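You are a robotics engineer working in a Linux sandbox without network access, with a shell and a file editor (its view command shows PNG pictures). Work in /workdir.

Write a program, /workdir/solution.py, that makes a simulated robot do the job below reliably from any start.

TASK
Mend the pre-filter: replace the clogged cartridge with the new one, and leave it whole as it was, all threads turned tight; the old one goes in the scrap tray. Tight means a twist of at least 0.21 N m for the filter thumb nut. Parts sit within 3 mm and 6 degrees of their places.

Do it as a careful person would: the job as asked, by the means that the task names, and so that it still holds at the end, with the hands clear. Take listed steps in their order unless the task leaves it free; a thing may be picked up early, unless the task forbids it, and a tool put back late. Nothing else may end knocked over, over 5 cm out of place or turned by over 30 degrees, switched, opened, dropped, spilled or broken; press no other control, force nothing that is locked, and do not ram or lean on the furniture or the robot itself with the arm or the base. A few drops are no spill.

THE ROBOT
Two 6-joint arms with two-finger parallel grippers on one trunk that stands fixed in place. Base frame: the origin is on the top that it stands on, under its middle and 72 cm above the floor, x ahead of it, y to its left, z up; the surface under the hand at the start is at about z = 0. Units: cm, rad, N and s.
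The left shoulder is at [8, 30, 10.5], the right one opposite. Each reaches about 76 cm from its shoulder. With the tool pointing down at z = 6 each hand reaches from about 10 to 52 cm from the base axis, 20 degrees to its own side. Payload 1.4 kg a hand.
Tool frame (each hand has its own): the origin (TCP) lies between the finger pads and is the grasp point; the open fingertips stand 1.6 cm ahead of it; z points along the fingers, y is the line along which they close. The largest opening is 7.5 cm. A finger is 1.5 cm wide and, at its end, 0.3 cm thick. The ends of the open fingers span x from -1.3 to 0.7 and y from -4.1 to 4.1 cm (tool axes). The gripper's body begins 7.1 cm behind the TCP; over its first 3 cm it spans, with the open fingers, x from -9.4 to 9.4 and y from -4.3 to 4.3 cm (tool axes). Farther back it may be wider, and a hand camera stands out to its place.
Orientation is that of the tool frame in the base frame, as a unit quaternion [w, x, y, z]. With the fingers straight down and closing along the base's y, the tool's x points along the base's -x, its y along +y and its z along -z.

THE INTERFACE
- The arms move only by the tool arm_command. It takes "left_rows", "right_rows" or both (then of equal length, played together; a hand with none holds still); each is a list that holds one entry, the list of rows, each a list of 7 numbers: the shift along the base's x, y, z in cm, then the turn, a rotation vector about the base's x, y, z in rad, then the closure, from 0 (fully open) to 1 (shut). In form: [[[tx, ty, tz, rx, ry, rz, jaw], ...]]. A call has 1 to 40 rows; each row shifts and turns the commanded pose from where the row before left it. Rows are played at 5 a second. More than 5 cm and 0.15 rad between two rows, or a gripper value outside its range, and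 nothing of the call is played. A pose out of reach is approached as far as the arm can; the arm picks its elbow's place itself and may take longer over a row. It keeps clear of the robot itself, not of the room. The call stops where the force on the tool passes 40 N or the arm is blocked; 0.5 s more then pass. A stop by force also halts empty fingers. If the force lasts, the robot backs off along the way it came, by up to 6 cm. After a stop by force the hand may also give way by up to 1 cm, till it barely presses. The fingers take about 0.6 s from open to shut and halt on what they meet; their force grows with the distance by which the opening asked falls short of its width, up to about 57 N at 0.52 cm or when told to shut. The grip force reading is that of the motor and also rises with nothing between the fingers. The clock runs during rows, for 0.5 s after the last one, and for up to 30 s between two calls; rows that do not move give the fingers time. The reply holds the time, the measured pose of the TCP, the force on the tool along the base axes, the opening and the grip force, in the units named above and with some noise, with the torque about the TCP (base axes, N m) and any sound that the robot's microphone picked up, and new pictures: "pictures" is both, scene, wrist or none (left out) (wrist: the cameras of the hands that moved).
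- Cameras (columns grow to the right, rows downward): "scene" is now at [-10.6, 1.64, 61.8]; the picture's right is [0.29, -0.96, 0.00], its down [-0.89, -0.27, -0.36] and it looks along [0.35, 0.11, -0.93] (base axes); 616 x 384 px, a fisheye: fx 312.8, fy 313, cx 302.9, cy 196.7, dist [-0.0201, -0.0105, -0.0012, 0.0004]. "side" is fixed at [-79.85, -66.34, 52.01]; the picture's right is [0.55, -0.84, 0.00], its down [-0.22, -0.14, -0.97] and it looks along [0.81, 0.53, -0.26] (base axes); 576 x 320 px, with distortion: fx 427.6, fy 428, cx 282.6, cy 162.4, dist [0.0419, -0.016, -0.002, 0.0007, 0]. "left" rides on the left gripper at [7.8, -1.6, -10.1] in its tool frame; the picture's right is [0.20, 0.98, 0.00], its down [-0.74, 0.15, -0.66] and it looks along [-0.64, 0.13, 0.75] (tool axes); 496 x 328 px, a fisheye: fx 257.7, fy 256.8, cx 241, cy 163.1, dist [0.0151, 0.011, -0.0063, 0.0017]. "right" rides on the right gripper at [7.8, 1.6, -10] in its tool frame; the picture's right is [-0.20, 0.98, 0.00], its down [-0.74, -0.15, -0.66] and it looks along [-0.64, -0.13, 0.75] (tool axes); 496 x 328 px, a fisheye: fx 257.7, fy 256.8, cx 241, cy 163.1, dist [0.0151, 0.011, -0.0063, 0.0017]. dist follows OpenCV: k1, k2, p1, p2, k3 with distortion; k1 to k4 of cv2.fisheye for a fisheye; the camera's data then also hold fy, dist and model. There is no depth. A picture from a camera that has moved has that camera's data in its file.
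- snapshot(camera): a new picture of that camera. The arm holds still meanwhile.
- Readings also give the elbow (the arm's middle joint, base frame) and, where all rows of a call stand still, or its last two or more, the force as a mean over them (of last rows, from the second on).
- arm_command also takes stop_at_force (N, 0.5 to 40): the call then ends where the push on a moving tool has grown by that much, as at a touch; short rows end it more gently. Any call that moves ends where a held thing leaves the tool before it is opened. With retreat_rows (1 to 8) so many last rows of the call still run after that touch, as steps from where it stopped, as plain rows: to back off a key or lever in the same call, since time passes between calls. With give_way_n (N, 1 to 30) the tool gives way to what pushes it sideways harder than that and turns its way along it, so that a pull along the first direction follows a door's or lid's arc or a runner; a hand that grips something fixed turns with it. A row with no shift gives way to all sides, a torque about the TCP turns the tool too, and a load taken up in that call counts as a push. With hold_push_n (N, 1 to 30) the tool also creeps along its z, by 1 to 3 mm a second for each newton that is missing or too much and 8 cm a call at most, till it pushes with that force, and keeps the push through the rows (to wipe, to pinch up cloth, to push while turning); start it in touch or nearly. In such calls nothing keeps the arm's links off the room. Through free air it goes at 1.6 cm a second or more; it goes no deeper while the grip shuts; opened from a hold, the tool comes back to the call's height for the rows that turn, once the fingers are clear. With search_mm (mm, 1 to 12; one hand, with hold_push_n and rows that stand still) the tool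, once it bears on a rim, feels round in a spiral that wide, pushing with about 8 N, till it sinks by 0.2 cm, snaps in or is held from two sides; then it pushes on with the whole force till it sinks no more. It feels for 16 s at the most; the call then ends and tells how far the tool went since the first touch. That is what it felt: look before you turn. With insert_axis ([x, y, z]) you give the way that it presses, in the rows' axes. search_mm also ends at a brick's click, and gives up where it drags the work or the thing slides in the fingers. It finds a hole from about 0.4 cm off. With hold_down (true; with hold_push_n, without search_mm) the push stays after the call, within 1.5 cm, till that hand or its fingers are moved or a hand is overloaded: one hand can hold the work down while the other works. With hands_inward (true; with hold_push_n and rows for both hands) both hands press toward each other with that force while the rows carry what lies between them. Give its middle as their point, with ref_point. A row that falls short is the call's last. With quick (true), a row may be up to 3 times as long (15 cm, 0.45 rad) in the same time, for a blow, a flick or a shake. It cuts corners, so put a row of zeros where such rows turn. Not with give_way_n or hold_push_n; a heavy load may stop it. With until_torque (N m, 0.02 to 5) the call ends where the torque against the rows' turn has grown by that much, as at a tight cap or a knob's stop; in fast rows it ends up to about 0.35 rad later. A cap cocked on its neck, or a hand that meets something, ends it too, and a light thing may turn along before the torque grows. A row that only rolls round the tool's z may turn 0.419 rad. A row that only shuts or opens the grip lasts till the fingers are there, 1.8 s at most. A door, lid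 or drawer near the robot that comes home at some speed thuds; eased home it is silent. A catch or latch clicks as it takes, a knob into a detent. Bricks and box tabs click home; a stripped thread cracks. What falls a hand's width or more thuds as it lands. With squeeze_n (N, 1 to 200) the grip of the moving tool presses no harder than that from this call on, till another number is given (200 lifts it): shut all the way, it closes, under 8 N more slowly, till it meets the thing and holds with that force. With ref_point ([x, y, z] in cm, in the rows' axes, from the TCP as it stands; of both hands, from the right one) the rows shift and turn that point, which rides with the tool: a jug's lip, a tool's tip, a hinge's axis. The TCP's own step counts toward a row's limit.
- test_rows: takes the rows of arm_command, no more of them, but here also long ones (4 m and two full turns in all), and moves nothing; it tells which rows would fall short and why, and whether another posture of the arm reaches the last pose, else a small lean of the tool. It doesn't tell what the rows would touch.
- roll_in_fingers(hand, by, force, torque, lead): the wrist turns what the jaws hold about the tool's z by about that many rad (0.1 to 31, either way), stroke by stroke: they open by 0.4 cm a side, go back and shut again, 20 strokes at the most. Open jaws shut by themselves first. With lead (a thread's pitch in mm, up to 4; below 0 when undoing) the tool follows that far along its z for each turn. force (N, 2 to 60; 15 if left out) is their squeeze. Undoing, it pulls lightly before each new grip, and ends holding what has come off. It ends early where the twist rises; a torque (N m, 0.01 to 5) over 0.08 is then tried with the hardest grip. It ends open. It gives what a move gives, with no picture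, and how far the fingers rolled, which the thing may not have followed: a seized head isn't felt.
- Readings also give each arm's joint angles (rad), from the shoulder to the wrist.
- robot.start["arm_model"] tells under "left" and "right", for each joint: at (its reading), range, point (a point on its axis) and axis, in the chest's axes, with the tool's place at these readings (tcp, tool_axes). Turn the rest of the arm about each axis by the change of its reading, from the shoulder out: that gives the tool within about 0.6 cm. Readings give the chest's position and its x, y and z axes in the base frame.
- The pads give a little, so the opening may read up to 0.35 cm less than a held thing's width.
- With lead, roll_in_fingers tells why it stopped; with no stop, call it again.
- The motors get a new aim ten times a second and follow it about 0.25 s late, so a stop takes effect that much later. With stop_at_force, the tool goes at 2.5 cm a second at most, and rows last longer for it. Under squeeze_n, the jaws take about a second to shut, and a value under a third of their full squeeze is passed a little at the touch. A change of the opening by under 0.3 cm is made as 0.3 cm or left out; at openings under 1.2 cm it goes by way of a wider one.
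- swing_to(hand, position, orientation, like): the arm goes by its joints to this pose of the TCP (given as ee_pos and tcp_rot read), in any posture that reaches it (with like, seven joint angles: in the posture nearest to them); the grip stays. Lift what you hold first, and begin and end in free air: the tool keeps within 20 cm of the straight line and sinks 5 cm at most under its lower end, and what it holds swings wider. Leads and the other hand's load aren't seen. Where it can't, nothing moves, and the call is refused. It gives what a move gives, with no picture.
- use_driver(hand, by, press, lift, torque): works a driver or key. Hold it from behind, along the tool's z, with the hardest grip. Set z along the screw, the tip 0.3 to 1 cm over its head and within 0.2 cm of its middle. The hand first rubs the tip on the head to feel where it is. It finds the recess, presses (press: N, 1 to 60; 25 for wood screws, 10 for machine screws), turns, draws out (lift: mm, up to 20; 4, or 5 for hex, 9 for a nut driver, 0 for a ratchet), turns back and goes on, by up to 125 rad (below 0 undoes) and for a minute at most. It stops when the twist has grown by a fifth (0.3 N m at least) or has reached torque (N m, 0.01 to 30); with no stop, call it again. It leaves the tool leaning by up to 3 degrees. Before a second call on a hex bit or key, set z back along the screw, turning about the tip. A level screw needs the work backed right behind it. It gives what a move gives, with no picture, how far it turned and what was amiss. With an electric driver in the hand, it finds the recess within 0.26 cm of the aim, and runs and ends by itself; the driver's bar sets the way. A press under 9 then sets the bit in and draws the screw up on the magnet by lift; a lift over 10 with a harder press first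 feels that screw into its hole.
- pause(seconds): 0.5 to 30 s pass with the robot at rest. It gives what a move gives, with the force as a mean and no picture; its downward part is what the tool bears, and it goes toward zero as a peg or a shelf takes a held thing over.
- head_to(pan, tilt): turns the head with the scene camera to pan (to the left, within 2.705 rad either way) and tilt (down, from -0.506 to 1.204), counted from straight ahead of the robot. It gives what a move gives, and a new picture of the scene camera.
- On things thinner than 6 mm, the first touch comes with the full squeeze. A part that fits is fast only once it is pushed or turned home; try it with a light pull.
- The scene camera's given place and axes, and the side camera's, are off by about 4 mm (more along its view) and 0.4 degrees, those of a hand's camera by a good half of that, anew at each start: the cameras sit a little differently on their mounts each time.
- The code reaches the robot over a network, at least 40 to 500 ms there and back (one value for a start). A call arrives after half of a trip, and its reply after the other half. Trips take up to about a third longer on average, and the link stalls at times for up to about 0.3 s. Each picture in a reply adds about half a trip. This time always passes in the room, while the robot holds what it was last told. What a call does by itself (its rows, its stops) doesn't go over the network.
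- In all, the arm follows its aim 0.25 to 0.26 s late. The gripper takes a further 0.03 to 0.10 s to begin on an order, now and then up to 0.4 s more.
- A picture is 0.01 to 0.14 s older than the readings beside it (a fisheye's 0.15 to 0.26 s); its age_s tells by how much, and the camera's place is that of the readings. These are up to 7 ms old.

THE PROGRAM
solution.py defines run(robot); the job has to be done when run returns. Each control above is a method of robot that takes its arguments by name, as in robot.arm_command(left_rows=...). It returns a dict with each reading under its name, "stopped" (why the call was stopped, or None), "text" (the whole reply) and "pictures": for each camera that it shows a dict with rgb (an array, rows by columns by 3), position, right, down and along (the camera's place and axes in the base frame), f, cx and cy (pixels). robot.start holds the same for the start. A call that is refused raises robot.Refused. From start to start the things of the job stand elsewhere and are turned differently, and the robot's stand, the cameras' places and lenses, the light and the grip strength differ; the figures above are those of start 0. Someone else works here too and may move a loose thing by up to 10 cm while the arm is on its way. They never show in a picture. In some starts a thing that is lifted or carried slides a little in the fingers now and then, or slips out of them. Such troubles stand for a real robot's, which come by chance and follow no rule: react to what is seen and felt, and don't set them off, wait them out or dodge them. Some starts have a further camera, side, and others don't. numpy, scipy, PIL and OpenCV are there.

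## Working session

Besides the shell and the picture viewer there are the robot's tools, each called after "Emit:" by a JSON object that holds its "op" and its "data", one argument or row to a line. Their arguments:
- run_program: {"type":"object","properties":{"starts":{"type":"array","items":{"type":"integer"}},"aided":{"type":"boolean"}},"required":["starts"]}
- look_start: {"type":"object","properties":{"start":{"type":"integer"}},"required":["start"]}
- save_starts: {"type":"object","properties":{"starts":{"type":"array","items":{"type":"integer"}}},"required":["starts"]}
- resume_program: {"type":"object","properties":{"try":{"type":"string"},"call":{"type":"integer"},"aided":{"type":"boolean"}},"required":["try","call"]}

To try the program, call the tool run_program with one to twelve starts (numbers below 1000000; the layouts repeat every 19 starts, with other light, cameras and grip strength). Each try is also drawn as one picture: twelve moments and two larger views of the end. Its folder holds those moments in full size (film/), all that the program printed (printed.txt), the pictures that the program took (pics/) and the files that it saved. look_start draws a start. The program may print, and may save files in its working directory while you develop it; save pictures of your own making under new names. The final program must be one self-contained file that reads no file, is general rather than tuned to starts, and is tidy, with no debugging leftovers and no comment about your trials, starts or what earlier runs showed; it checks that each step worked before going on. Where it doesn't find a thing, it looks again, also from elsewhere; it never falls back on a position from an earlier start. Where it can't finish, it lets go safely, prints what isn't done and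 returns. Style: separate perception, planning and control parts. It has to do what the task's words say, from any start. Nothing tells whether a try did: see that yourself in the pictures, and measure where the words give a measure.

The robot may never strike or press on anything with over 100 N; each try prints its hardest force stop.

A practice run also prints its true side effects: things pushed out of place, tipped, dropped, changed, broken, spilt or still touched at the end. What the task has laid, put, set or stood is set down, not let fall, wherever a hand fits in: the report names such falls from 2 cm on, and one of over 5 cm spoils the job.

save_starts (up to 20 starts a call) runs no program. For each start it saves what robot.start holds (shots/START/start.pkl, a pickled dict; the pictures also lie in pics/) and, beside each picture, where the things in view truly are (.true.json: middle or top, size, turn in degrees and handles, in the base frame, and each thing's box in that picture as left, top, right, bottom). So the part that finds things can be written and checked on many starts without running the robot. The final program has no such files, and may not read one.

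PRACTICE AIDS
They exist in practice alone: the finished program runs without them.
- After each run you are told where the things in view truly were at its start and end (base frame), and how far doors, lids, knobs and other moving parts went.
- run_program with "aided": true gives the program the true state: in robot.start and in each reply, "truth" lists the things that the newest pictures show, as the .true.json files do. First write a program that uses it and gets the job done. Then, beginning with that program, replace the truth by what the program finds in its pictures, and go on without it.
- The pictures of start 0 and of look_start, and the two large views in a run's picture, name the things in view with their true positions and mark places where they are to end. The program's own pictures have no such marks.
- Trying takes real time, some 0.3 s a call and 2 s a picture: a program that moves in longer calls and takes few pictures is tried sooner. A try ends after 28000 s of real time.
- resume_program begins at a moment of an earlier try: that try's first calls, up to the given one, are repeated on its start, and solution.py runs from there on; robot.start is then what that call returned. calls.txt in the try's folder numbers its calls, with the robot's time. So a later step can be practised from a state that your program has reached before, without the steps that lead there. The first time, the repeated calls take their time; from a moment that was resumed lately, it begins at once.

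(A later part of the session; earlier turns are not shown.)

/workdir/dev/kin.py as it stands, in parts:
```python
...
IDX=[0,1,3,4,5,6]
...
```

```bash
cd /workdir; ls; ls runs dev; cat dev/lib.py; cat dev/kin.py; cat solution.py
```

```text
dev
pics
runs
shots
solution.py
start0
tmp
dev:
__pycache__
a1.py
ba.py
cal_start0.npy
cal_start2.npy
cam.py
edge.py
em.py
em2.py
em3.py
gauge.py
kin.py
lib.py
mont.py
o1.py
sfm.py

runs:
002_start0
003_start0
003_start17
003_start2
004_start0
005_start0
005_start2
import numpy as np, pickle, time, os
from scipy.spatial.transform import Rotation as Rot
from kin import Kin, IDX, DOWN
from cam import q2R
np.set_printoptions(linewidth=200,suppress=True,precision=2)
def rv(w): return Rot.from_rotvec(w).as_matrix()
def lg(R): return Rot.from_matrix(R).as_rotvec()
def tool(yaw,pitch=0,roll=0): return rv([0,0,yaw])@rv([0,-pitch,0])@DOWN@rv([0,0,roll])
FR=np.array([7,11,17,11,8,9])*1e-3
BL=np.array([2.8,.6,.6,1.7,2,3.5])*1e-3
class Arm:
    def __init__(s,robot,side,log):
        st=robot.start; s.robot=robot; s.side=side; s.log=log
        s.k=Kin(st['arm_model'][side],np.array(st['chest position']))
        s.x=np.zeros(17); s.b=np.zeros(6); s.q=np.array(st[side+'_joint angles'])[IDX]; s.r=st
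        s.cmd=s.k.fk(s.q); s.jaw=0.; s.sg=np.zeros(6); s.qd=s.q.copy()
    def __getstate__(s): return {k:v for k,v in s.__dict__.items() if k not in('robot','log')}
    def true(s,q):
        p,R=s.k.fk(q+np.r_[0,s.x[6:11]]); G=rv(s.x[3:6]); o=s.k.pt[0]
        return G@(p-o)+o+s.x[:3],G@R
    def pose(s): return s.true(s.q-s.b)
    def ik(s,p,R,q0):
        G=rv(s.x[3:6]); o=s.k.pt[0]; d=np.r_[0,s.x[6:11]]
        q,e,m=s.k.ik(G.T@(p-o-s.x[:3])+o,G.T@R,q0+d); return q-d
    def take(s,r,what=''):
        q=np.array(r[s.side+'_joint angles'])[IDX]; s.b=np.clip(s.b+q-s.q,-BL,BL); s.q=q; s.r=r
        r['b']=s.b.copy(); r['jaw']=s.jaw; r['side']=s.side; r['what']=what; r['cmd']=s.cmd; r['pose']=s.pose(); s.log.append(r)
        return r
    def show(s,goal=None):
        r=s.r; p,R=s.pose(); d=s.side
        e='' if goal is None else f'err {(p-goal[0])*10} {np.degrees(lg(R@goal[1].T))}'
        print(f"#{len(s.log)-1} t={r['time']} {r['what']} p {p} {e} F {r[d+'_contact_force']} T {r[d+'_ft_torque']} w {r[d+'_grip_width']} gf {r[d+'_grip_force']}",r['stopped'] or '')
    def send(s,poses,jaw=None,still=0,what='',pic=None,**kw):
        if jaw is not None: s.jaw=jaw
        rows=[]; p0,R0=s.cmd
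        for p,R in poses:
            rows.append([*(p-p0),*lg(R@R0.T),s.jaw]); p0,R0=p,R
        rows+=[[0,0,0,0,0,0,s.jaw]]*still
        if pic: kw['pictures']=pic
        r=s.robot.arm_command(**{s.side+'_rows':[[[float(x) for x in a] for a in rows]]},**kw)
        s.cmd=(p0,R0); s.take(r,what)
        if r['stopped'] or 'hold_push_n' in kw or 'give_way_n' in kw: s.resync()
        return r
    def resync(s):
        s.cmd=s.k.fk(s.q); s.qd=s.q.copy(); s.sg[:]=0
    def go(s,p,R,v=2.5,w=0.12,ff=1.0,quiet=False,**kw):
        p=np.array(p,float); p0,R0=s.pose(); d=p-p0; a=lg(R@R0.T)
        n=int(max(1,np.ceil(np.linalg.norm(d)/v),np.ceil(np.linalg.norm(a)/w)))
        ts=list(np.arange(1,n+1)/n)
        if n>1 or np.linalg.norm(d)>0.8: ts=ts[:-1]+[1-0.35/n,1-0.1/n,1]
        q=s.q-s.b; poses=[]
        for t in ts:
            qn=s.ik(p0+t*d,rv(t*a)@R0,q); s.sg=np.where(np.abs(qn-q)>0.001,np.sign(qn-q),s.sg); q=qn
            poses.append(s.k.fk(q+s.sg*(FR*ff+BL)))
        m=np.minimum(q-s.k.rng[:,0],s.k.rng[:,1]-q)
        if m.min()<0.02: print('  near limit',m)
        r=s.send(poses,**kw); r['goal']=(p,R); r['qerr']=(s.q-s.b-q)*1000
        if not quiet: s.show((p,R))
        return r
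    def grip(s,width,what='grip',**kw):
        r=s.send([],jaw=float(np.clip(1-width/7.5,0,1)),still=kw.pop('still',1),what=what,**kw); s.show(); return r
    def call(s,name,**kw):
        r=getattr(s.robot,name)(**kw); s.take(r,name); s.show(); return r
def extra(r):
    keys=[k for k in r if k not in('text','pictures')]
    return [l for l in r['text'].split('\n') if not l.startswith(('left_','right_','chest','head pan','time'))]
def truth(r,names=None):
    for x in r.get('truth',[]):
        if 'centre' in x and any(k in x['name'] for k in (names or ('filter','cartridge','cap'))) and 'leaflet' not in x['name']: print('     ',x['name'],x['centre'],'yaw',x.get('yaw'),'tilt',x.get('tilt'),x.get('foot_top_z'))
def T(r): return {x['name']:x for x in r.get('truth',[]) if 'centre' in x}
def brief(r,*names):
    t=T(r); print('      ',' | '.join(f"{n.split()[-1]} {t[n]['centre']} {t[n].get('yaw')} t{t[n].get('tilt')}" for n in names if n in t),[l for l in extra(r) if 'allow' not in l])
Z=np.array([0,0,1.])
def resume(robot,path):
    n=None; old=pickle.load(open(path,'rb'))
    for i,r in enumerate(old):
        if abs(r['time']-robot.start['time'])<0.051 and 'cmd' in r: n=i
    log=old[:n+1]
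    class Rb: start=old[0]
    A=Arm(Rb,'left',log); A.robot=robot; r=log[-1]; A.cmd=r['cmd']; A.b=r['b']; A.q=np.array(r['left_joint angles'])[IDX]; A.r=r; A.jaw=r.get('jaw',0.)
    return A,log
import numpy as np
from scipy.spatial.transform import Rotation as Rot
IDX=[0,1,3,4,5,6]
class Kin:
    def __init__(s, model, chest):
        s.at=np.array(model['at'])[IDX]; s.rng=np.array(model['range'])[IDX]
        s.pt=np.array(model['point'])[IDX]+chest; ax=np.array(model['axis'])[IDX]; s.ax=ax/np.linalg.norm(ax,axis=1)[:,None]
        s.tcp=np.array(model['tcp'])+chest
        s.R0=Rot.from_matrix(np.array(model['tool_axes']).T).as_matrix()
    def chain(s,q):
        R=np.eye(3); t=np.zeros(3); P=[];A=[]
        for i in range(6):
            P.append(R@s.pt[i]+t); A.append(R@s.ax[i])
            Ri=Rot.from_rotvec(s.ax[i]*(q[i]-s.at[i])).as_matrix()
            t=t+R@(s.pt[i]-Ri@s.pt[i]); R=R@Ri
        return R@s.tcp+t, R@s.R0, np.array(P), np.array(A)
    def fk(s,q): return s.chain(q)[:2]
    def ik(s,p,R,q0=None,it=60):
        q=np.array(s.at if q0 is None else q0,float)
        for _ in range(it):
            pp,RR,P,A=s.chain(q)
            e=np.r_[p-pp,20*Rot.from_matrix(R@RR.T).as_rotvec()]
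            if np.linalg.norm(e)<1e-3: break
            J=np.vstack([np.cross(A,pp-P).T,20*A.T])
            dq=np.linalg.solve(J.T@J+0.5*np.eye(6),J.T@e)
            q=q+dq*min(1,0.4/np.abs(dq).max())
        return q,np.linalg.norm(e),np.min(np.minimum(q-s.rng[:,0],s.rng[:,1]-q))
DOWN=np.diag([-1.,1,-1])
def tool(yaw,pitch=0):
    return Rot.from_euler('z',yaw).as_matrix()@Rot.from_euler('y',-pitch).as_matrix()@DOWN
import sys; sys.path.insert(0,'/workdir/dev')
from lib import *
NUT='filter thumb nut';BASE='water filter base';COVER='filter cover';BAR='filter barrel';SEAL='cartridge seal';OLD='clogged cartridge';NEW='new cartridge';CAP='rod cap'
def J(w): return float(np.clip(1-w/7.5,0,1))
def run(robot):
    log=[robot.start]; t0=time.time()
    o=np.array(T(robot.start)[BASE]['centre'])*[1,1,0]
    A=Arm(robot,'left',log); A.x=np.load('/workdir/dev/cal_start%d.npy'%(0 if o[0]<15 else 2))
    def AZ(p): return np.arctan2(p[1]-30,p[0]-6)
    def roll(a,jaws,n=10,dz=0,**kw):
        p,R=A.cmd; ax=R[:,2]; rows=[]
        for j in jaws[0]: rows.append([0,0,0,0,0,0,j])
        j=jaws[0][-1]
        for k in range(n): rows.append([0,0,0,*(ax*a/n),j])
        for j in jaws[1]: rows.append([0,0,0,0,0,0,j])
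        r=robot.arm_command(left_rows=[[[float(x) for x in a] for a in rows]],**kw); A.cmd=(p,rv(ax*a)@R); A.jaw=j; A.take(r,'roll'); A.show(); return r
    try:
        az=AZ(o); R=tool(az)
        A.go([30,29.5,20],tool(0,0.4))
        A.go(o+20*Z,tool(az,0.3))
        A.go(o+16.5*Z,R,jaw=0.5)
        A.go(o+14.4*Z,R); A.go(o+14.4*Z,R)
        r=A.grip(1.45,still=3)
        r=A.go(o+16.5*Z,R,v=0.5); brief(r,CAP,BASE)
        s=np.array([30,21,0.])
        A.go(s+14*Z,tool(AZ(s))); A.go(s+3*Z,tool(AZ(s)))
        A.go(s+1.85*Z,tool(AZ(s)),v=0.3)
        r=A.grip(4,still=2); brief(r,CAP)
        A.go(s+16*Z,tool(AZ(s)))
        A.go(o+16*Z,R,jaw=J(4))
        r=A.go(o+13.05*Z,R); r=A.go(o+13.05*Z,R)
        z=13.05
        r=roll(1.95,([J(4)],[]),5)
        for i in range(34):
            r=roll(-3.9,([J(2.65)]*2,[])); brief(r,NUT,BASE,COVER)
            z0=T(r)[NUT]['centre'][2]
            if i>=5 and i%2==1:
                p,Rc=A.cmd
                r=A.send([(p+0.7*Z,Rc)],still=1,what='pull'); A.show(); brief(r,NUT,BASE)
                if T(r)[NUT]['centre'][2]>z0+0.15: break
                r=A.send([(p,Rc)])
            r=roll(3.9,([J(3.8)]*2,[]))
            p,Rc=A.cmd; t=T(r)[NUT]['centre']; e=np.array([t[0],t[1],t[2]+1.35])-A.pose()[0]
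            if np.abs(e).max()>0.1: A.send([(p+0.7*e,Rc)])
    finally:
        pickle.dump(log,open('log.pkl','wb')); print('real',time.time()-t0)
```

```bash
cd /workdir; head -c 9000 runs/005_start0/printed.txt; cat dev/cam.py dev/edge.py
```

```text
#1 t=2.0  p [30.06 29.43 19.64] err [ 0.57 -0.67 -3.62] [0.07 0.79 0.03] F [2.8, 1.1, 1.5] T [0.0, 0.05, -0.02] w 7.5 gf 0.0 
#2 t=5.3  p [14.21  8.43 19.91] err [ 1.07 -0.67 -0.94] [0.31 0.12 0.17] F [1.0, 2.4, -2.5] T [0.03, -0.02, 0.05] w 7.5 gf 0.0 
#3 t=7.0  p [13.91  8.45 16.51] err [-1.87 -0.55  0.07] [-0.1   0.3  -0.47] F [-1.1, 3.6, -3.0] T [-0.03, -0.02, -0.02] w 3.7 gf 0.0 
#4 t=8.2  p [13.98  8.6  14.08] err [-1.2   1.01 -3.17] [0.8  0.56 0.03] F [0.4, -3.4, 2.1] T [0.01, 0.02, -0.07] w 3.7 gf 0.1 
#5 t=9.0  p [14.12  8.45 14.09] err [ 0.18 -0.46 -3.09] [0.49 0.09 0.25] F [0.1, -1.0, -2.1] T [0.04, 0.06, -0.01] w 3.7 gf 0.1 
#6 t=10.5 grip p [14.12  8.43 14.22]  F [-0.7, 0.6, 0.5] T [0.03, 0.09, -0.01] w 1.69 gf 27.8 
#7 t=12.5  p [14.07  8.64 16.51] err [-0.31  1.36  0.11] [ 0.02 -0.08  0.24] F [-1.1, 3.0, -1.6] T [-0.03, 0.02, 0.05] w 1.69 gf 27.8 
       cap [14.1, 8.7, 15.6] -145.0 t0 | base [14.1, 8.5, 6.6] -145.0 t0 []
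#8 t=15.4  p [29.88 20.96 13.96] err [-1.17 -0.43 -0.41] [-0.02 -0.31  0.25] F [-3.4, 1.3, -2.5] T [0.01, 0.04, -0.07] w 1.69 gf 27.6 
#9 t=17.4  p [29.72 21.11  3.01] err [-2.83  1.07  0.12] [0.11 0.01 0.03] F [-1.0, -0.4, 0.4] T [-0.02, 0.08, 0.03] w 1.69 gf 27.2 
#10 t=19.5  p [29.86 21.06  1.81] err [-1.44  0.63 -0.45] [ 0.11  0.01 -0.03] F [-0.1, -0.1, 1.2] T [0.02, 0.0, 0.0] w 1.69 gf 27.4 
#11 t=20.7 grip p [29.86 21.06  1.81]  F [-0.6, 0.0, 2.5] T [0.0, 0.03, 0.01] w 3.99 gf 0.0 
       cap [29.8, 21.0, 0.9] -97.0 t0 []
#12 t=23.0  p [30.08 20.99 15.75] err [ 0.8  -0.09 -2.53] [ 0.19  0.22 -0.09] F [-2.6, 0.3, -3.6] T [-0.03, -0.04, 0.02] w 3.99 gf 0.0 
#13 t=25.9  p [14.04  8.53 16.09] err [-0.58  0.26  0.88] [0.25 0.31 0.28] F [-0.1, 3.9, -1.9] T [-0.02, -0.02, -0.04] w 3.99 gf 0.0 
#14 t=27.3  p [13.98  8.56 12.77] err [-1.22  0.63 -2.81] [0.77 0.48 0.24] F [1.5, -2.8, 1.4] T [0.0, 0.08, -0.04] w 3.99 gf 0.1 
#15 t=28.1  p [13.94  8.42 12.82] err [-1.56 -0.82 -2.29] [ 0.39  0.05 -0.18] F [0.0, 0.9, -1.9] T [0.04, 0.06, 0.02] w 3.99 gf 0.0 
#16 t=30.0 roll p [14.5   8.25 13.16]  F [2.1, -1.5, 1.5] T [-0.06, 0.04, -0.01] w 3.99 gf 0.0 
#17 t=33.6 roll p [13.65  8.15 13.12]  F [-0.7, -1.3, -0.1] T [-0.12, -0.08, -0.02] w 2.76 gf 11.4 
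       nut [14.1, 8.5, 11.7] 56.0 t0 | base [14.1, 8.5, 6.6] -145.0 t0 | cover [14.1, 8.5, 10.4] -145.0 t0 []
#18 t=36.8 roll p [14.52  8.1  13.18]  F [1.7, -1.4, 0.6] T [-0.05, 0.01, 0.0] w 3.76 gf 0.0 
#20 t=41.1 roll p [13.79  8.36 13.13]  F [0.2, -1.6, -0.2] T [-0.05, -0.08, -0.01] w 2.76 gf 12.2 
       nut [14.1, 8.5, 11.8] -124.0 t0 | base [14.1, 8.5, 6.6] -145.0 t0 | cover [14.1, 8.5, 10.4] -145.0 t0 []
#21 t=44.5 roll p [14.42  8.33 13.15]  F [0.6, -2.6, 1.4] T [-0.02, 0.01, -0.01] w 3.76 gf 0.0 
#23 t=48.7 roll p [13.79  8.33 13.1 ]  F [-0.1, -1.0, -0.6] T [-0.08, -0.08, -0.03] w 2.91 gf 27.0 
       nut [14.1, 8.5, 11.9] 72.0 t0 | base [14.1, 8.5, 6.6] -145.0 t0 | cover [14.1, 8.5, 10.4] -145.0 t0 []
#24 t=52.2 roll p [14.29  8.32 13.17]  F [0.9, -2.2, 1.9] T [-0.02, -0.03, 0.02] w 3.79 gf 0.1 
#26 t=56.2 roll p [13.7   8.36 13.32]  F [0.4, -1.6, -0.4] T [-0.13, -0.21, -0.05] w 2.92 gf 27.9 
       nut [14.1, 8.5, 11.9] -95.0 t0 | base [14.1, 8.5, 6.6] -145.0 t0 | cover [14.1, 8.5, 10.4] -145.0 t0 []
#27 t=59.3 roll p [15.68  9.63 13.72]  F [3.0, -1.8, 3.5] T [-0.05, -0.06, 0.01] w 3.81 gf 0.0 
#29 t=62.1 roll p [12.61  7.28 12.89]  F [-0.2, 1.1, -1.6] T [0.02, 0.05, -0.05] w 2.62 gf 0.0 stopped in row 6 (left hand): the held thing left the tool; the commanded pose is now the measured one
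       nut [14.1, 8.5, 11.9] -174.0 t0 | base [14.1, 8.5, 6.6] -145.0 t0 | cover [14.1, 8.4, 10.4] -145.0 t0 ['stopped in row 6 (left hand): the held thing left the tool; the commanded pose is now the measured one']
#30 t=64.2 roll p [12.01  7.72 12.74]  F [-2.7, -0.1, 5.1] T [0.01, -0.04, 0.1] w 3.83 gf 0.2 
#32 t=68.3 roll p [13.44  5.32 13.41]  F [2.4, -3.5, 2.8] T [-0.04, 0.01, -0.05] w 2.59 gf 0.1 
       nut [14.1, 8.5, 11.9] 139.0 t0 | base [14.1, 8.5, 6.6] -145.0 t0 | cover [14.0, 8.5, 10.4] -146.0 t0 []
#33 t=69.4 pull p [13.56  5.19 13.5 ]  F [0.8, -3.4, -2.0] T [-0.09, -0.03, -0.07] w 2.59 gf 0.0 
       nut [14.1, 8.5, 11.9] 136.0 t0 | base [14.1, 8.5, 6.6] -145.0 t0 []
#35 t=71.7 roll p [13.83  4.64 13.56]  F [0.8, -1.1, -0.6] T [-0.03, 0.01, -0.05] w 3.79 gf 0.1 
#37 t=74.2 roll p [12.91  7.2  13.9 ]  F [0.7, -4.0, 2.4] T [0.13, -0.05, -0.02] w 2.66 gf 0.1 
       nut [14.1, 8.5, 11.9] 95.0 t0 | base [14.1, 8.5, 6.6] -145.0 t0 | cover [14.1, 8.4, 10.4] -146.0 t0 ['left hand out of reach, approached as far as the arm can: row 4 (row 4: joint 6 at its end (1 is at the shoulder); short by 0.1 cm and 0.262 rad)']
#38 t=77.4 roll p [15.09 11.67 13.44]  F [6.4, 1.2, 3.2] T [-0.11, -0.02, 0.15] w 3.76 gf 0.1 
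#40 t=81.3 roll p [11.95  7.04 12.78]  F [1.3, -1.7, 3.3] T [0.0, 0.14, -0.03] w 2.64 gf 0.0 
       nut [14.1, 8.5, 11.9] 130.0 t0 | base [14.1, 8.5, 6.6] -145.0 t0 | cover [14.0, 8.5, 10.4] -145.0 t0 ['left hand out of reach, approached as far as the arm can: row 12 (row 12: joint 6 at its end (1 is at the shoulder); short by 0.1 cm and 0.052 rad)']
#41 t=82.3 pull p [12.22  6.85 12.82]  F [1.5, 0.0, -1.2] T [-0.03, 0.02, -0.04] w 2.64 gf 0.3 
       nut [14.1, 8.5, 11.9] 130.0 t0 | base [14.1, 8.5, 6.6] -145.0 t0 []
#43 t=86.4 roll p [12.71 11.79 13.19]  F [1.2, 3.9, 6.5] T [-0.15, 0.01, 0.06] w 3.78 gf 0.2 
#45 t=90.5 roll p [13.17  4.6  12.84]  F [1.9, -2.2, 2.6] T [-0.01, -0.02, -0.01] w 2.66 gf 0.0 
       nut [14.1, 8.5, 11.9] -119.0 t0 | base [14.1, 8.5, 6.6] -145.0 t0 | cover [14.1, 8.5, 10.4] -157.0 t0 []
#46 t=93.8 roll p [12.9   5.16 12.66]  F [-2.1, -3.4, 3.3] T [0.01, -0.06, 0.14] w 3.85 gf 0.1 
#48 t=98.0 roll p [16.06  7.21 13.67]  F [6.9, 1.7, 3.8] T [-0.08, 0.01, -0.16] w 2.59 gf 0.0 
       nut [13.5, 8.1, 12.2] -123.0 t4 | base [13.8, 8.2, 6.8] -145.0 t4 | cover [13.6, 8.2, 10.6] -154.0 t4 []
#49 t=99.0 pull p [16.26  7.35 13.65]  F [6.3, 3.0, -0.2] T [-0.05, -0.02, -0.09] w 2.59 gf 0.0 
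       nut [13.5, 8.1, 12.1] -124.0 t3 | base [13.8, 8.3, 6.8] -145.0 t3 []
#51 t=103.1 roll p [13.91  7.83 12.98]  F [-0.2, -1.0, 1.8] T [-0.02, 0.04, 0.02] w 3.79 gf 0.8 
#53 t=107.9 roll p [13.7   8.3  13.26]  F [1.1, -0.2, 2.6] T [0.02, -0.01, -0.03] w 2.77 gf 16.0 
       nut [14.1, 8.5, 12.0] 71.0 t0 | base [14.1, 8.5, 6.6] -145.0 t0 | cover [14.1, 8.5, 10.4] -154.0 t0 []
#54 t=111.1 roll p [14.38  8.08 13.15]  F [0.8, -2.5, 1.8] T [-0.07, 0.02, -0.01] w 3.76 gf 0.2 
#56 t=115.4 roll p [13.65  8.35 13.42]  F [1.7, -0.9, 1.6] T [-0.06, -0.05, -0.03] w 2.79 gf 12.8 
       nut [14.1, 8.5, 12.0] -71.0 t0 | base [14.1, 8.5, 6.6] -145.0 t0 | cover [14.1, 8.5, 10.4] -154.0 t0 []
#57 t=116.4 pull p [13.88  8.27 13.47]  F [0.2, -0.1, -3.6] T [-0.02, -0.05, -0.05] w 2.77 gf 12.6 
       nut [14.1, 8.5, 12.0] -64.0 t0 | base [14.1, 8.5, 6.6] -145.0 t0 []
#59 t=120.6 roll p [14.35  8.22 13.29]  F [0.4, -3.2, 2.2] T [-0.03, -0.02, 0.05] w 3.78 gf 0.1 
#61 t=124.6 roll p [13.66  8.4  13.37]  F [3.0, -0.2, 1.1] T [-0.01, -0.02, -0.04] w 2.81 gf 15.3 
       nut [14.1, 8.5, 12.1] 155.0 t0 | base [14.1, 8.5, 6.6] -145.0 t0 | cover [14.1, 8.5, 10.4] -154.0 t0 []
#62 t=127.9 roll p [14.    8.53 13.37]  F [1.1, -2.2, 2.1] T [-0.05, -0.01, 0.01] w 3.79 gf 0.0 
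#63 t=130.9 roll p [13.81  8.49 13.34]  F [3.5, -1.6, 1.8] T [0.28, 0.24, -0.05] w 2.9 gf 28.2 
       nut [14.1, 8.5, 12.1] 10.0 t0 | base [14.1, 8.5, 6.6] -145.0 t0 | cover [14.1, 8.5, 10.4] -154.0 t0 []
#64 t=132.0 pull p [13.95  8.43 13.35]  F [1.9, -0.4, -2.8] T [-0.01, 0.05, -0.09] w 2.9 gf 28.2 
       nut [14.1, 8.5, 12.1] 16.0 t0 | base [14.1, 8.5, 6.6] -145.0 t0 []
#66 t=136.0 roll p [14.02  8.57 13.4 ]  F [1.3, -1.9, 2.2] T [-0.08, 0.02, 0.01] w 3.79 gf 0.1 
#67 t=139.5 roll p [13.64  8.64 13.38]  F [2.5, -2.4, 2.5] T [0.41, 0.24, -0.05] w 2.95 gf 33.6 
       nut [14.0, 8.6, 12.3] -138.0 t1 | base [14.0, 8.6, 6.6] -145.0 t1 | cover [14.0, 8.6, 10.4] -154.0 t1 []
#68 t=142.5 roll p [14.    8.5  13.42]  F [1.2, -2.1, 2.0] T [-0.02, 0.01, 0.0] w 3.85 gf 0.0 
#70 t=146.8 roll p [13.76  8.47 13.5 ]  F [0.6, -1.2, 1.6] T [-0.04, -0.04, -0.02] w 2.81 gf 17.6 
       nut [14.1, 8.5, 12.3] 65.0 t0 | base [14.1, 8.5, 6.6] -145.0 t0 | cover [14.1, 8.5, 10.4] -154.0 t0 []
#71 t=147.8 pull p [13.98  8.4  13.59]  F [0.4, 0.0, -3.7] T [-0.01, -0.04, -0.06] w 2.79 gf 17.4 
       nut [14.1, 8.5, 12.3] 71.0 t0 | base [14.1, 8.5, 6.6] -145.0 t0 []
#73 t=151.7 roll p [14.1   8.65 13.54]  F [0.4, -1.1, 2.2] T [-0.06, 0.03, 0.0] w 3.79 gf 0.0 
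#75 t=156.1 roll p [13.71  8.34 13.67]  F [1.0, -0.9, 2.1] T [0.05, -0.02, -0.04] w 2.76 gf 16.2 
       nut [14.1, 8.5, 12.3] -65.0 t3 | base [14.1, 8.5, 6.6] -145.0 t0 | cover [14.1, 8.5, 10.4] -154.0 t0 []
#76 t=159.3 roll p [14.08  8.46 13.61]  F [1.3, -1.6, 0.8] T [-0.06, -0.03, 0.0] w 3.76 gf 0.0 
#77 t=162.2 roll p [14.35  6.36 13.84]  F [0.0, 0.3, 0.2] T [-0.08, -0.05, 0.03] w 2.64 gf 0.1 stopped in row 8 (left hand): the held thing left the tool; the commanded pose import numpy as np, cv2
from scipy.spatial.transform import Rotation as Rot
def q2R(q): return Rot.from_quat([q[1],q[2],q[3],q[0]]).as_matrix()
class Cam:
    def __init__(s,p):
        s.pos=np.array(p['position'],float); s.R=Rot.from_matrix(np.array([p['right'],p['down'],p['along']],float).T).as_matrix()
        s.f=np.array([p['f'],p.get('fy',p['f'])]); s.c=np.array([p['cx'],p['cy']]); s.k=np.array(p['dist'],float); s.rgb=p.get('rgb')
    def proj(s,X,pos=None,R=None):
        return s.projc((np.asarray(X)-(s.pos if pos is None else pos))@(s.R if R is None else R))
    def projc(s,Y):
        r=np.hypot(Y[...,0],Y[...,1])+1e-12; t=np.arctan2(r,Y[...,2]); t2=t*t; k=s.k
        d=t*(1+t2*(k[0]+t2*(k[1]+t2*(k[2]+t2*k[3]))))
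        return Y[...,:2]*(d/r)[...,None]*s.f+s.c
    def rayc(s,uv):
        m=(np.asarray(uv,float)-s.c)/s.f; d=np.linalg.norm(m,axis=-1)+1e-12; t=d.copy(); k=s.k
        for _ in range(8):
            t2=t*t; t=d/(1+t2*(k[0]+t2*(k[1]+t2*(k[2]+t2*k[3]))))
        return np.concatenate([m*(np.sin(t)/d)[...,None],np.cos(t)[...,None]],-1)
    def ray(s,uv): return s.rayc(uv)@s.R.T
def circle(c,r,z,n=72):
    a=np.linspace(0,2*np.pi,n,endpoint=False); return np.c_[c[0]+r*np.cos(a),c[1]+r*np.sin(a),np.full(n,z)]
def draw(im,uv,S,col=(255,0,0),closed=True):
    cv2.polylines(im,[np.round(((uv+0.5)*S-0.5)*16).astype(np.int32)],closed,col,1,cv2.LINE_AA,4)
from cam import *
from scipy.ndimage import map_coordinates, gaussian_filter1d
from scipy.optimize import least_squares
def Rz(a): return Rot.from_euler('z',a).as_matrix()
def hit_cyl(o,X,c,r,z0,z1):
    d=X-o; oc=o[:2]-np.array(c[:2]); a=(d[:,:2]**2).sum(1)+1e-12; b=d[:,:2]@oc; cc=oc@oc-r*r
    disc=b*b-a*cc; s=np.sqrt(np.maximum(disc,0)); t0=(-b-s)/a; t1=(-b+s)/a
    dz=np.where(np.abs(d[:,2])<1e-9,1e-9,d[:,2]); ta=(z0-o[2])/dz; tb=(z1-o[2])/dz
    lo=np.maximum(np.maximum(t0,np.minimum(ta,tb)),0); hi=np.minimum(np.minimum(t1,np.maximum(ta,tb)),0.995)
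    return (disc>0)&(lo<hi)
def hit_box(o,X,c,yaw,lo,hi):
    R=Rz(yaw); oo=(o-[c[0],c[1],0])@R; d=(X-o)@R; d=np.where(np.abs(d)<1e-9,1e-9,d)
    ta=(np.array(lo)-oo)/d; tb=(np.array(hi)-oo)/d
    return np.maximum(np.minimum(ta,tb).max(1),0)<np.minimum(np.maximum(ta,tb).min(1),0.995)
def profile(img,uv,n,half,step=0.5):
    s=np.arange(-half,half+1e-6,step); t=np.c_[-n[:,1],n[:,0]]
    out=0
    for k in (-1,0,1):
        P=(uv[:,None]+s[None,:,None]*n[:,None]+k*t[:,None]).astype(np.float32)
        out=out+cv2.remap(img,P[...,0],P[...,1],cv2.INTER_CUBIC,borderMode=cv2.BORDER_REPLICATE)
    return s,out/3
def peak(s,g):
    i=np.clip(g.argmax(1),1,len(s)-2); k=np.arange(len(g)); a,b,c=g[k,i-1],g[k,i],g[k,i+1]
    den=a-2*b+c; off=np.where(den<-1e-9,0.5*(a-c)/np.where(den<-1e-9,den,-1),0)
    return s[i]+np.clip(off,-1,1)*(s[1]-s[0]),b
```

```bash
cd /workdir; cat > tmp/a.py <<'E'
import sys; sys.path.insert(0,'dev')
from lib import *
np.set_printoptions(precision=3)
for d in ('005_start0','005_start2'):
    log=pickle.load(open(f'runs/{d}/log.pkl','rb'))
    for i in range(14,34):
        r=log[i]; print(i,r['what'],np.array(r['left_joint angles'])[IDX],r['left_ee_pos'],'cmd',r['cmd'][0], r['stopped'] or '')
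E
python3 tmp/a.py; sed -n 15,75p runs/005_start2/printed.txt | cut -c1-200
```

```text
14  [1.255 0.019 1.78  1.307 1.593 0.024] [13.76, 7.09, 13.05] cmd [13.795  7.155 13.191] 
15  [1.262 0.016 1.778 1.302 1.599 0.021] [13.79, 6.92, 13.14] cmd [14.149  6.408 13.99 ] 
16 roll [ 1.447 -0.197  1.958  1.297  1.614 -1.632] [14.11, 6.53, 13.97] cmd [14.149  6.408 13.99 ] 
17 roll [ 1.084 -0.195  1.962  1.312  1.59   1.642] [13.61, 6.97, 13.47] cmd [14.149  6.408 13.99 ] 
18 roll [ 1.447 -0.194  1.955  1.293  1.614 -1.634] [14.13, 6.38, 13.96] cmd [14.149  6.408 13.99 ] 
19  [ 1.456 -0.206  1.967  1.304  1.618 -1.74 ] [13.87, 6.4, 13.91] cmd [13.855  6.686 13.902] 
20 roll [ 1.086 -0.215  1.974  1.302  1.606  1.649] [13.75, 7.1, 13.59] cmd [13.855  6.686 13.902] 
21 roll [ 1.456 -0.213  1.974  1.293  1.623 -1.677] [14.0, 6.63, 13.91] cmd [13.855  6.686 13.902] 
22  [ 1.459 -0.22   1.984  1.292  1.623 -1.735] [13.89, 6.57, 13.83] cmd [13.632  6.807 13.901] 
23 roll [ 1.089 -0.218  1.977  1.299  1.609  1.655] [13.77, 7.1, 13.54] cmd [13.632  6.807 13.901] 
24 roll [ 1.468 -0.216  1.976  1.299  1.632 -1.695] [13.84, 6.66, 13.95] cmd [13.632  6.807 13.901] 
25  [ 1.47  -0.223  1.981  1.299  1.632 -1.728] [13.79, 6.64, 14.0] cmd [13.502  6.931 13.889] 
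26 roll [ 1.093 -0.236  1.983  1.292  1.611  1.66 ] [13.67, 7.09, 13.75] cmd [13.502  6.931 13.889] 
27 roll [ 1.456 -0.227  1.979  1.321  1.709 -1.599] [15.23, 8.0, 14.49] cmd [13.502  6.931 13.889] 
28  [ 1.52  -0.229  1.979  1.299  1.646 -1.695] [12.78, 6.4, 14.22] cmd [12.4    6.14  13.559] 
29 roll [ 1.454 -0.054  1.836  1.248  1.614 -0.644] [12.27, 5.59, 13.44] cmd [12.4    6.14  13.559] stopped in row 6 (left hand): the held thing left the tool; the commanded pose is now the measured one
30 roll [ 1.508 -0.237  1.997  1.314  1.559 -1.948] [11.41, 6.04, 13.56] cmd [12.4    6.14  13.559] 
31  [ 1.506 -0.239  1.998  1.33   1.56  -2.035] [11.29, 6.13, 13.51] cmd [13.861  6.686 13.915] 
32 roll [ 1.176 -0.143  1.901  1.222  1.642  1.466] [13.41, 3.93, 13.95] cmd [13.861  6.686 13.915] 
33 pull [ 1.173 -0.147  1.902  1.229  1.642  1.525] [13.46, 3.92, 13.98] cmd [13.861  6.686 14.615] 
14  [1.061 0.023 1.765 1.354 1.539 0.009] [16.94, 9.31, 13.48] cmd [16.942  9.362 13.281] 
15  [1.059 0.023 1.773 1.347 1.539 0.005] [16.95, 9.35, 13.28] cmd [17.037  9.416 13.276] 
16 roll [ 1.234 -0.201  1.962  1.346  1.539 -1.709] [17.33, 9.23, 13.51] cmd [17.037  9.416 13.276] 
17 roll [ 0.866 -0.188  1.963  1.347  1.518  1.62 ] [16.86, 9.12, 13.58] cmd [17.037  9.416 13.276] 
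18 roll [ 1.237 -0.195  1.957  1.349  1.539 -1.649] [17.25, 9.37, 13.52] cmd [17.037  9.416 13.276] 
19  [ 1.243 -0.199  1.965  1.349  1.541 -1.763] [17.16, 9.01, 13.4] cmd [16.866  9.332 13.282] 
20 roll [ 0.869 -0.194  1.967  1.346  1.529  1.627] [16.93, 9.23, 13.55] cmd [16.866  9.332 13.282] 
21 roll [ 1.243 -0.199  1.958  1.349  1.545 -1.646] [17.16, 9.42, 13.54] cmd [16.866  9.332 13.282] 
22  [ 1.25  -0.199  1.962  1.351  1.543 -1.754] [17.07, 8.96, 13.49] cmd [16.724  9.242 13.301] 
23 roll [ 0.88  -0.199  1.965  1.347  1.541  1.639] [16.86, 9.2, 13.61] cmd [16.724  9.242 13.301] 
24 roll [ 1.25  -0.197  1.957  1.349  1.543 -1.639] [17.01, 9.29, 13.59] cmd [16.724  9.242 13.301] 
25 roll [ 0.878 -0.197  1.965  1.347  1.539  1.634] [16.89, 9.2, 13.62] cmd [16.724  9.242 13.301] 
26 roll [ 1.25  -0.194  1.955  1.351  1.543 -1.637] [17.03, 9.3, 13.55] cmd [16.724  9.242 13.301] 
27  [ 1.25  -0.197  1.958  1.353  1.543 -1.752] [17.06, 8.95, 13.5] cmd [16.702  9.214 13.4  ] 
28 roll [ 0.876 -0.195  1.963  1.361  1.538  1.712] [16.95, 9.2, 13.62] cmd [16.702  9.214 13.4  ] 
29 roll [ 1.251 -0.197  1.953  1.354  1.543 -1.639] [16.96, 9.33, 13.66] cmd [16.702  9.214 13.4  ] 
30  [ 1.251 -0.199  1.957  1.354  1.543 -1.749] [17.02, 8.95, 13.58] cmd [16.718  9.124 13.51 ] 
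31 roll [ 0.88  -0.188  1.951  1.361  1.545  1.637] [16.94, 9.25, 13.76] cmd [16.718  9.124 13.51 ] 
32 pull [ 0.88  -0.19   1.951  1.381  1.541  1.751] [16.95, 9.27, 13.79] cmd [16.718  9.124 14.21 ] 
33  [ 0.88  -0.19   1.953  1.379  1.541  1.752] [16.98, 9.23, 13.77] cmd [16.718  9.124 13.51 ] 
#13 t=26.5  p [17.05  9.54 16.05] err [-1.45 -0.61  0.47] [-0.09 -0.13 -0.22] F [-1.5, 2.8, -1.5] T [0.05, -0.01, -0.06] w 4.0 gf 0.0 
#14 t=28.1  p [17.13  9.65 13.06] err [-0.7   0.47  0.14] [0.53 0.21 0.22] F [0.6, -2.6, 1.6] T [0.05, -0.01, -0.03] w 4.0 gf 0.1 
#15 t=29.1  p [17.16  9.69 12.87] err [-0.36  0.89 -1.82] [0.57 0.24 0.34] F [1.7, -2.6, 1.4] T [0.05, -0.02, -0.01] w 4.0 gf 0.1 
#16 t=31.1 roll p [17.69  9.62 13.09]  F [0.8, -1.8, 2.7] T [-0.01, -0.05, 0.03] w 4.0 gf 0.1 
#17 t=34.5 roll p [16.95  9.45 13.06]  F [1.1, -1.6, 1.6] T [-0.03, -0.1, -0.05] w 2.76 gf 8.5 
       nut [17.3, 9.6, 11.8] 155.0 t0 | base [17.3, 9.6, 6.6] -61.0 t0 | cover [17.3, 9.6, 10.4] -61.0 t0 []
#18 t=37.8 roll p [17.55  9.72 13.04]  F [0.8, -1.7, 1.5] T [-0.04, 0.0, 0.03] w 3.77 gf 0.1 
#20 t=42.1 roll p [16.98  9.59 13.03]  F [0.3, -1.7, 2.1] T [-0.11, -0.14, -0.03] w 2.93 gf 21.5 
       nut [17.3, 9.6, 11.8] -6.0 t0 | base [17.3, 9.6, 6.6] -61.0 t0 | cover [17.2, 9.6, 10.4] -61.0 t0 []
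#21 t=45.3 roll p [17.5   9.73 13.12]  F [0.9, -1.7, 1.6] T [-0.05, -0.05, 0.02] w 3.82 gf 0.0 
#23 t=49.6 roll p [16.95  9.55 13.1 ]  F [1.4, -0.3, 3.0] T [-0.05, -0.13, -0.05] w 2.9 gf 21.5 
       nut [17.3, 9.6, 11.9] 171.0 t0 | base [17.3, 9.6, 6.6] -61.0 t0 | cover [17.2, 9.5, 10.4] -61.0 t0 []
#24 t=53.1 roll p [17.35  9.68 13.13]  F [0.8, -2.6, 1.0] T [0.01, -0.04, 0.0] w 3.79 gf 0.1 
#25 t=56.5 roll p [16.95  9.57 13.09]  F [0.8, -0.9, 3.0] T [-0.06, -0.16, 0.01] w 2.93 gf 22.4 
       nut [17.3, 9.6, 11.9] -4.0 t0 | base [17.3, 9.6, 6.6] -61.0 t0 | cover [17.2, 9.5, 10.4] -62.0 t0 []
#26 t=59.9 roll p [17.33  9.64 13.11]  F [1.7, -2.7, 1.1] T [-0.03, -0.02, 0.01] w 3.82 gf 0.0 
#28 t=64.6 roll p [17.09  9.49 13.11]  F [1.3, -0.9, 1.9] T [-0.09, -0.17, -0.04] w 2.91 gf 21.0 
       nut [17.3, 9.6, 12.0] 176.0 t0 | base [17.3, 9.6, 6.6] -61.0 t0 | cover [17.2, 9.5, 10.4] -62.0 t0 []
#29 t=67.9 roll p [17.28  9.73 13.19]  F [0.9, -2.3, 1.5] T [-0.01, -0.02, 0.0] w 3.79 gf 0.1 
#31 t=72.2 roll p [16.99  9.51 13.22]  F [0.7, -1.4, 1.0] T [-0.14, -0.18, -0.01] w 2.88 gf 22.2 
       nut [17.3, 9.6, 12.0] 6.0 t0 | base [17.3, 9.6, 6.6] -61.0 t0 | cover [17.2, 9.5, 10.4] -62.0 t0 []
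#32 t=73.4 pull p [17.04  9.53 13.23]  F [-0.8, 1.0, -3.6] T [-0.09, -0.16, -0.09] w 2.88 gf 21.4 
       nut [17.3, 9.6, 12.0] 13.0 t0 | base [17.3, 9.6, 6.6] -61.0 t0 []
#34 t=77.7 roll p [17.3   9.62 13.29]  F [0.8, -0.9, 1.8] T [-0.02, -0.03, 0.03] w 3.79 gf 0.0 
#35 t=81.2 roll p [17.05  9.49 13.32]  F [0.8, -1.1, 2.7] T [-0.07, -0.13, -0.01] w 2.76 gf 11.6 
       nut [17.3, 9.6, 12.1] -159.0 t0 | base [17.3, 9.6, 6.6] -61.0 t0 | cover [17.2, 9.5, 10.4] -62.0 t0 []
#36 t=84.6 roll p [17.29  9.65 13.28]  F [1.4, -1.7, 1.0] T [-0.07, -0.07, 0.0] w 3.77 gf 0.1 
#38 t=88.9 roll p [17.02  9.56 13.31]  F [0.7, -0.3, 1.7] T [-0.06, -0.13, -0.02] w 2.88 gf 20.1 
       nut [17.3, 9.6, 12.1] 35.0 t0 | base [17.2, 9.6, 6.6] -61.0 t0 | cover [17.2, 9.5, 10.4] -62.0 t0 []
#39 t=90.0 pull p [17.08  9.58 13.26]  F [1.8, -0.2, -2.9] T [-0.12, -0.15, -0.04] w 2.88 gf 20.7 
       nut [17.3, 9.6, 12.1] 41.0 t0 | base [17.2, 9.6, 6.6] -61.0 t0 []
#41 t=94.3 roll p [17.3   9.72 13.41]  F [0.9, -1.6, 1.2] T [-0.04, -0.07, 0.03] w 3.79 gf 0.0 
#43 t=98.8 roll p [16.99  9.51 13.44]  F [1.6, 0.6, 3.1] T [-0.08, -0.11, -0.01] w 2.9 gf 20.9 
       nut [17.3, 9.6, 12.2] -130.0 t0 | base [17.2, 9.6, 6.6] -61.0 t0 | cover [17.2, 9.5, 10.4] -62.0 t0 []
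#44 t=102.2 roll p [17.2   9.72 13.4 ]  F [1.0, -1.2, 1.3] T [-0.02, -0.05, -0.01] w 3.79 gf 0.1 
#46 t=106.5 roll p [17.02  9.53 13.46]  F [0.1, 0.4, 2.4] T [-0.07, -0.15, -0.02] w 2.9 gf 20.9 
       nut [17.2, 9.6, 12.2] 37.0 t0 | base [17.2, 9.6, 6.6] -61.0 t0 | cover [17.2, 9.5, 10.4] -62.0 t0 []
#47 t=107.6 pull p [17.09  9.54 13.42]  F [1.2, 1.4, -3.5] T [-0.1, -0.13, -0.08] w 2.9 gf 21.2 
       nut [17.2, 9.6, 12.2] 43.0 t0 | base [17.2, 9.6, 6.6] -61.0 t0 []
#49 t=111.7 roll p [17.24  9.4  13.59]  F [0.9, -2.4, 2.2] T [0.11, 0.1, 0.04] w 3.79 gf 0.0 
#51 t=116.0 roll p [17.07  9.67 13.55]  F [1.2, -0.8, 3.4] T [-0.03, -0.17, -0.04] w 2.9 gf 19.8 
       nut [17.2, 9.6, 12.3] -129.0 t0 | base [17.2, 9.6, 6.6] -61.0 t0 | cover [17.2, 9.5, 10.4] -62.0 t0 []
#52 t=119.4 roll p [17.19  9.63 13.53]  F [1.1, -1.3, 1.4] T [0.0, -0.04, -0.01] w 3.79 gf 0.1 
#54 t=123.9 roll p [17.08  9.5  13.48]  F [2.3, 0.4, 3.4] T [0.04, -0.04, -0.07] w 2.91 gf 21.4 
       nut [17.3, 9.5, 12.3] 42.0 t0 | base [17.2, 9.6, 6.6] -61.0 t0 | cover [17.2, 9.5, 10.4] -62.0 t0 []
#55 t=125.0 pull p [17.08  9.56 13.49]  F [0.4, 0.3, -2.6] T [-0.02, -0.08, -0.06] w 2.91 gf 21.6 
       nut [17.2, 9.5, 12.3] 46.0 t0 | base [17.2, 9.6, 6.6] -61.0 t0 []
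#57 t=129.7 roll p [17.22  9.57 13.52]  F [0.6, -0.9, 1.6] T [0.01, -0.03, 0.01] w 3.81 gf 0.0 
#59 t=134.1 roll p [17.08  9.57 13.52]  F [3.3, -0.4, 3.3] T [0.0, -0.03, -0.02] w 2.76 gf 7.9 
       nut [17.2, 9.5, 12.3] -156.0 t1 | base [17.2, 9.6, 6.6] -61.0 t0 | cover [17.2, 9.5, 10.4] -62.0 t0 []
#60 t=137.6 roll p [17.22  9.36 13.62]  F [0.9, -1.1, 1.9] T [0.02, -0.05, 0.08] w 3.77 gf 0.8 
#62 t=142.1 roll p [17.1   9.6  13.59]  F [2.8, 0.1, 1.5] T [-0.01, -0.08, 0.02] w 2.88 gf 20.9 
       nut [17.2, 9.5, 12.3] -5.0 t1 | base [17.2, 9.6, 6.6] -61.0 t0 | cover [17.2, 9.5, 10.4] -62.0 t0 []
#63 t=143.2 pull p [17.06  9.69 13.58]  F [0.2, 0.7, -2.8] T [-0.01, -0.06, -0.04] w 2.88 gf 20.9 
       nut [17.2, 9.6, 12.3] -3.0 t0 | base [17.2, 9.6, 6.6] -61.0 t0 []
#65 t=147.7 roll p [17.26  9.68 13.77]  F [1.1, -1.5, 2.4] T [-0.03, -0.01, 0.01] w 3.79 gf 0.0 
#67 t=152.3 roll p [16.93  9.58 13.59]  F [2.4, 0.2, 1.8] T [0.02, -0.03, -0.05] w 2.9 gf 21.0 
       nut [17.2, 9.5, 12.3] 139.0 t2 | base [17.2, 9.6, 6.6] -61.0 t0 | cover [17.2, 9.5, 10.4] -62.0 t0 []
#68 t=155.7 roll p [17.2   9.63 13.66]  F [1.7, -1.0, 1.9] T [-0.09, -0.06, 0.01] w 3.81 gf 0.1 
#69 t=159.1 roll p [17.06  9.53 13.69]  F [1.6, -0.4, 3.5] T [0.02, -0.05, -0.07] w 2.9 gf 21.3 
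       nut [17.2, 9.5, 12.3] -82.0 t2 | base [17.2, 9.6, 6.6] -61.0 t0 | cover [17.2, 9.5, 10.4] -62.0 t0 []
```

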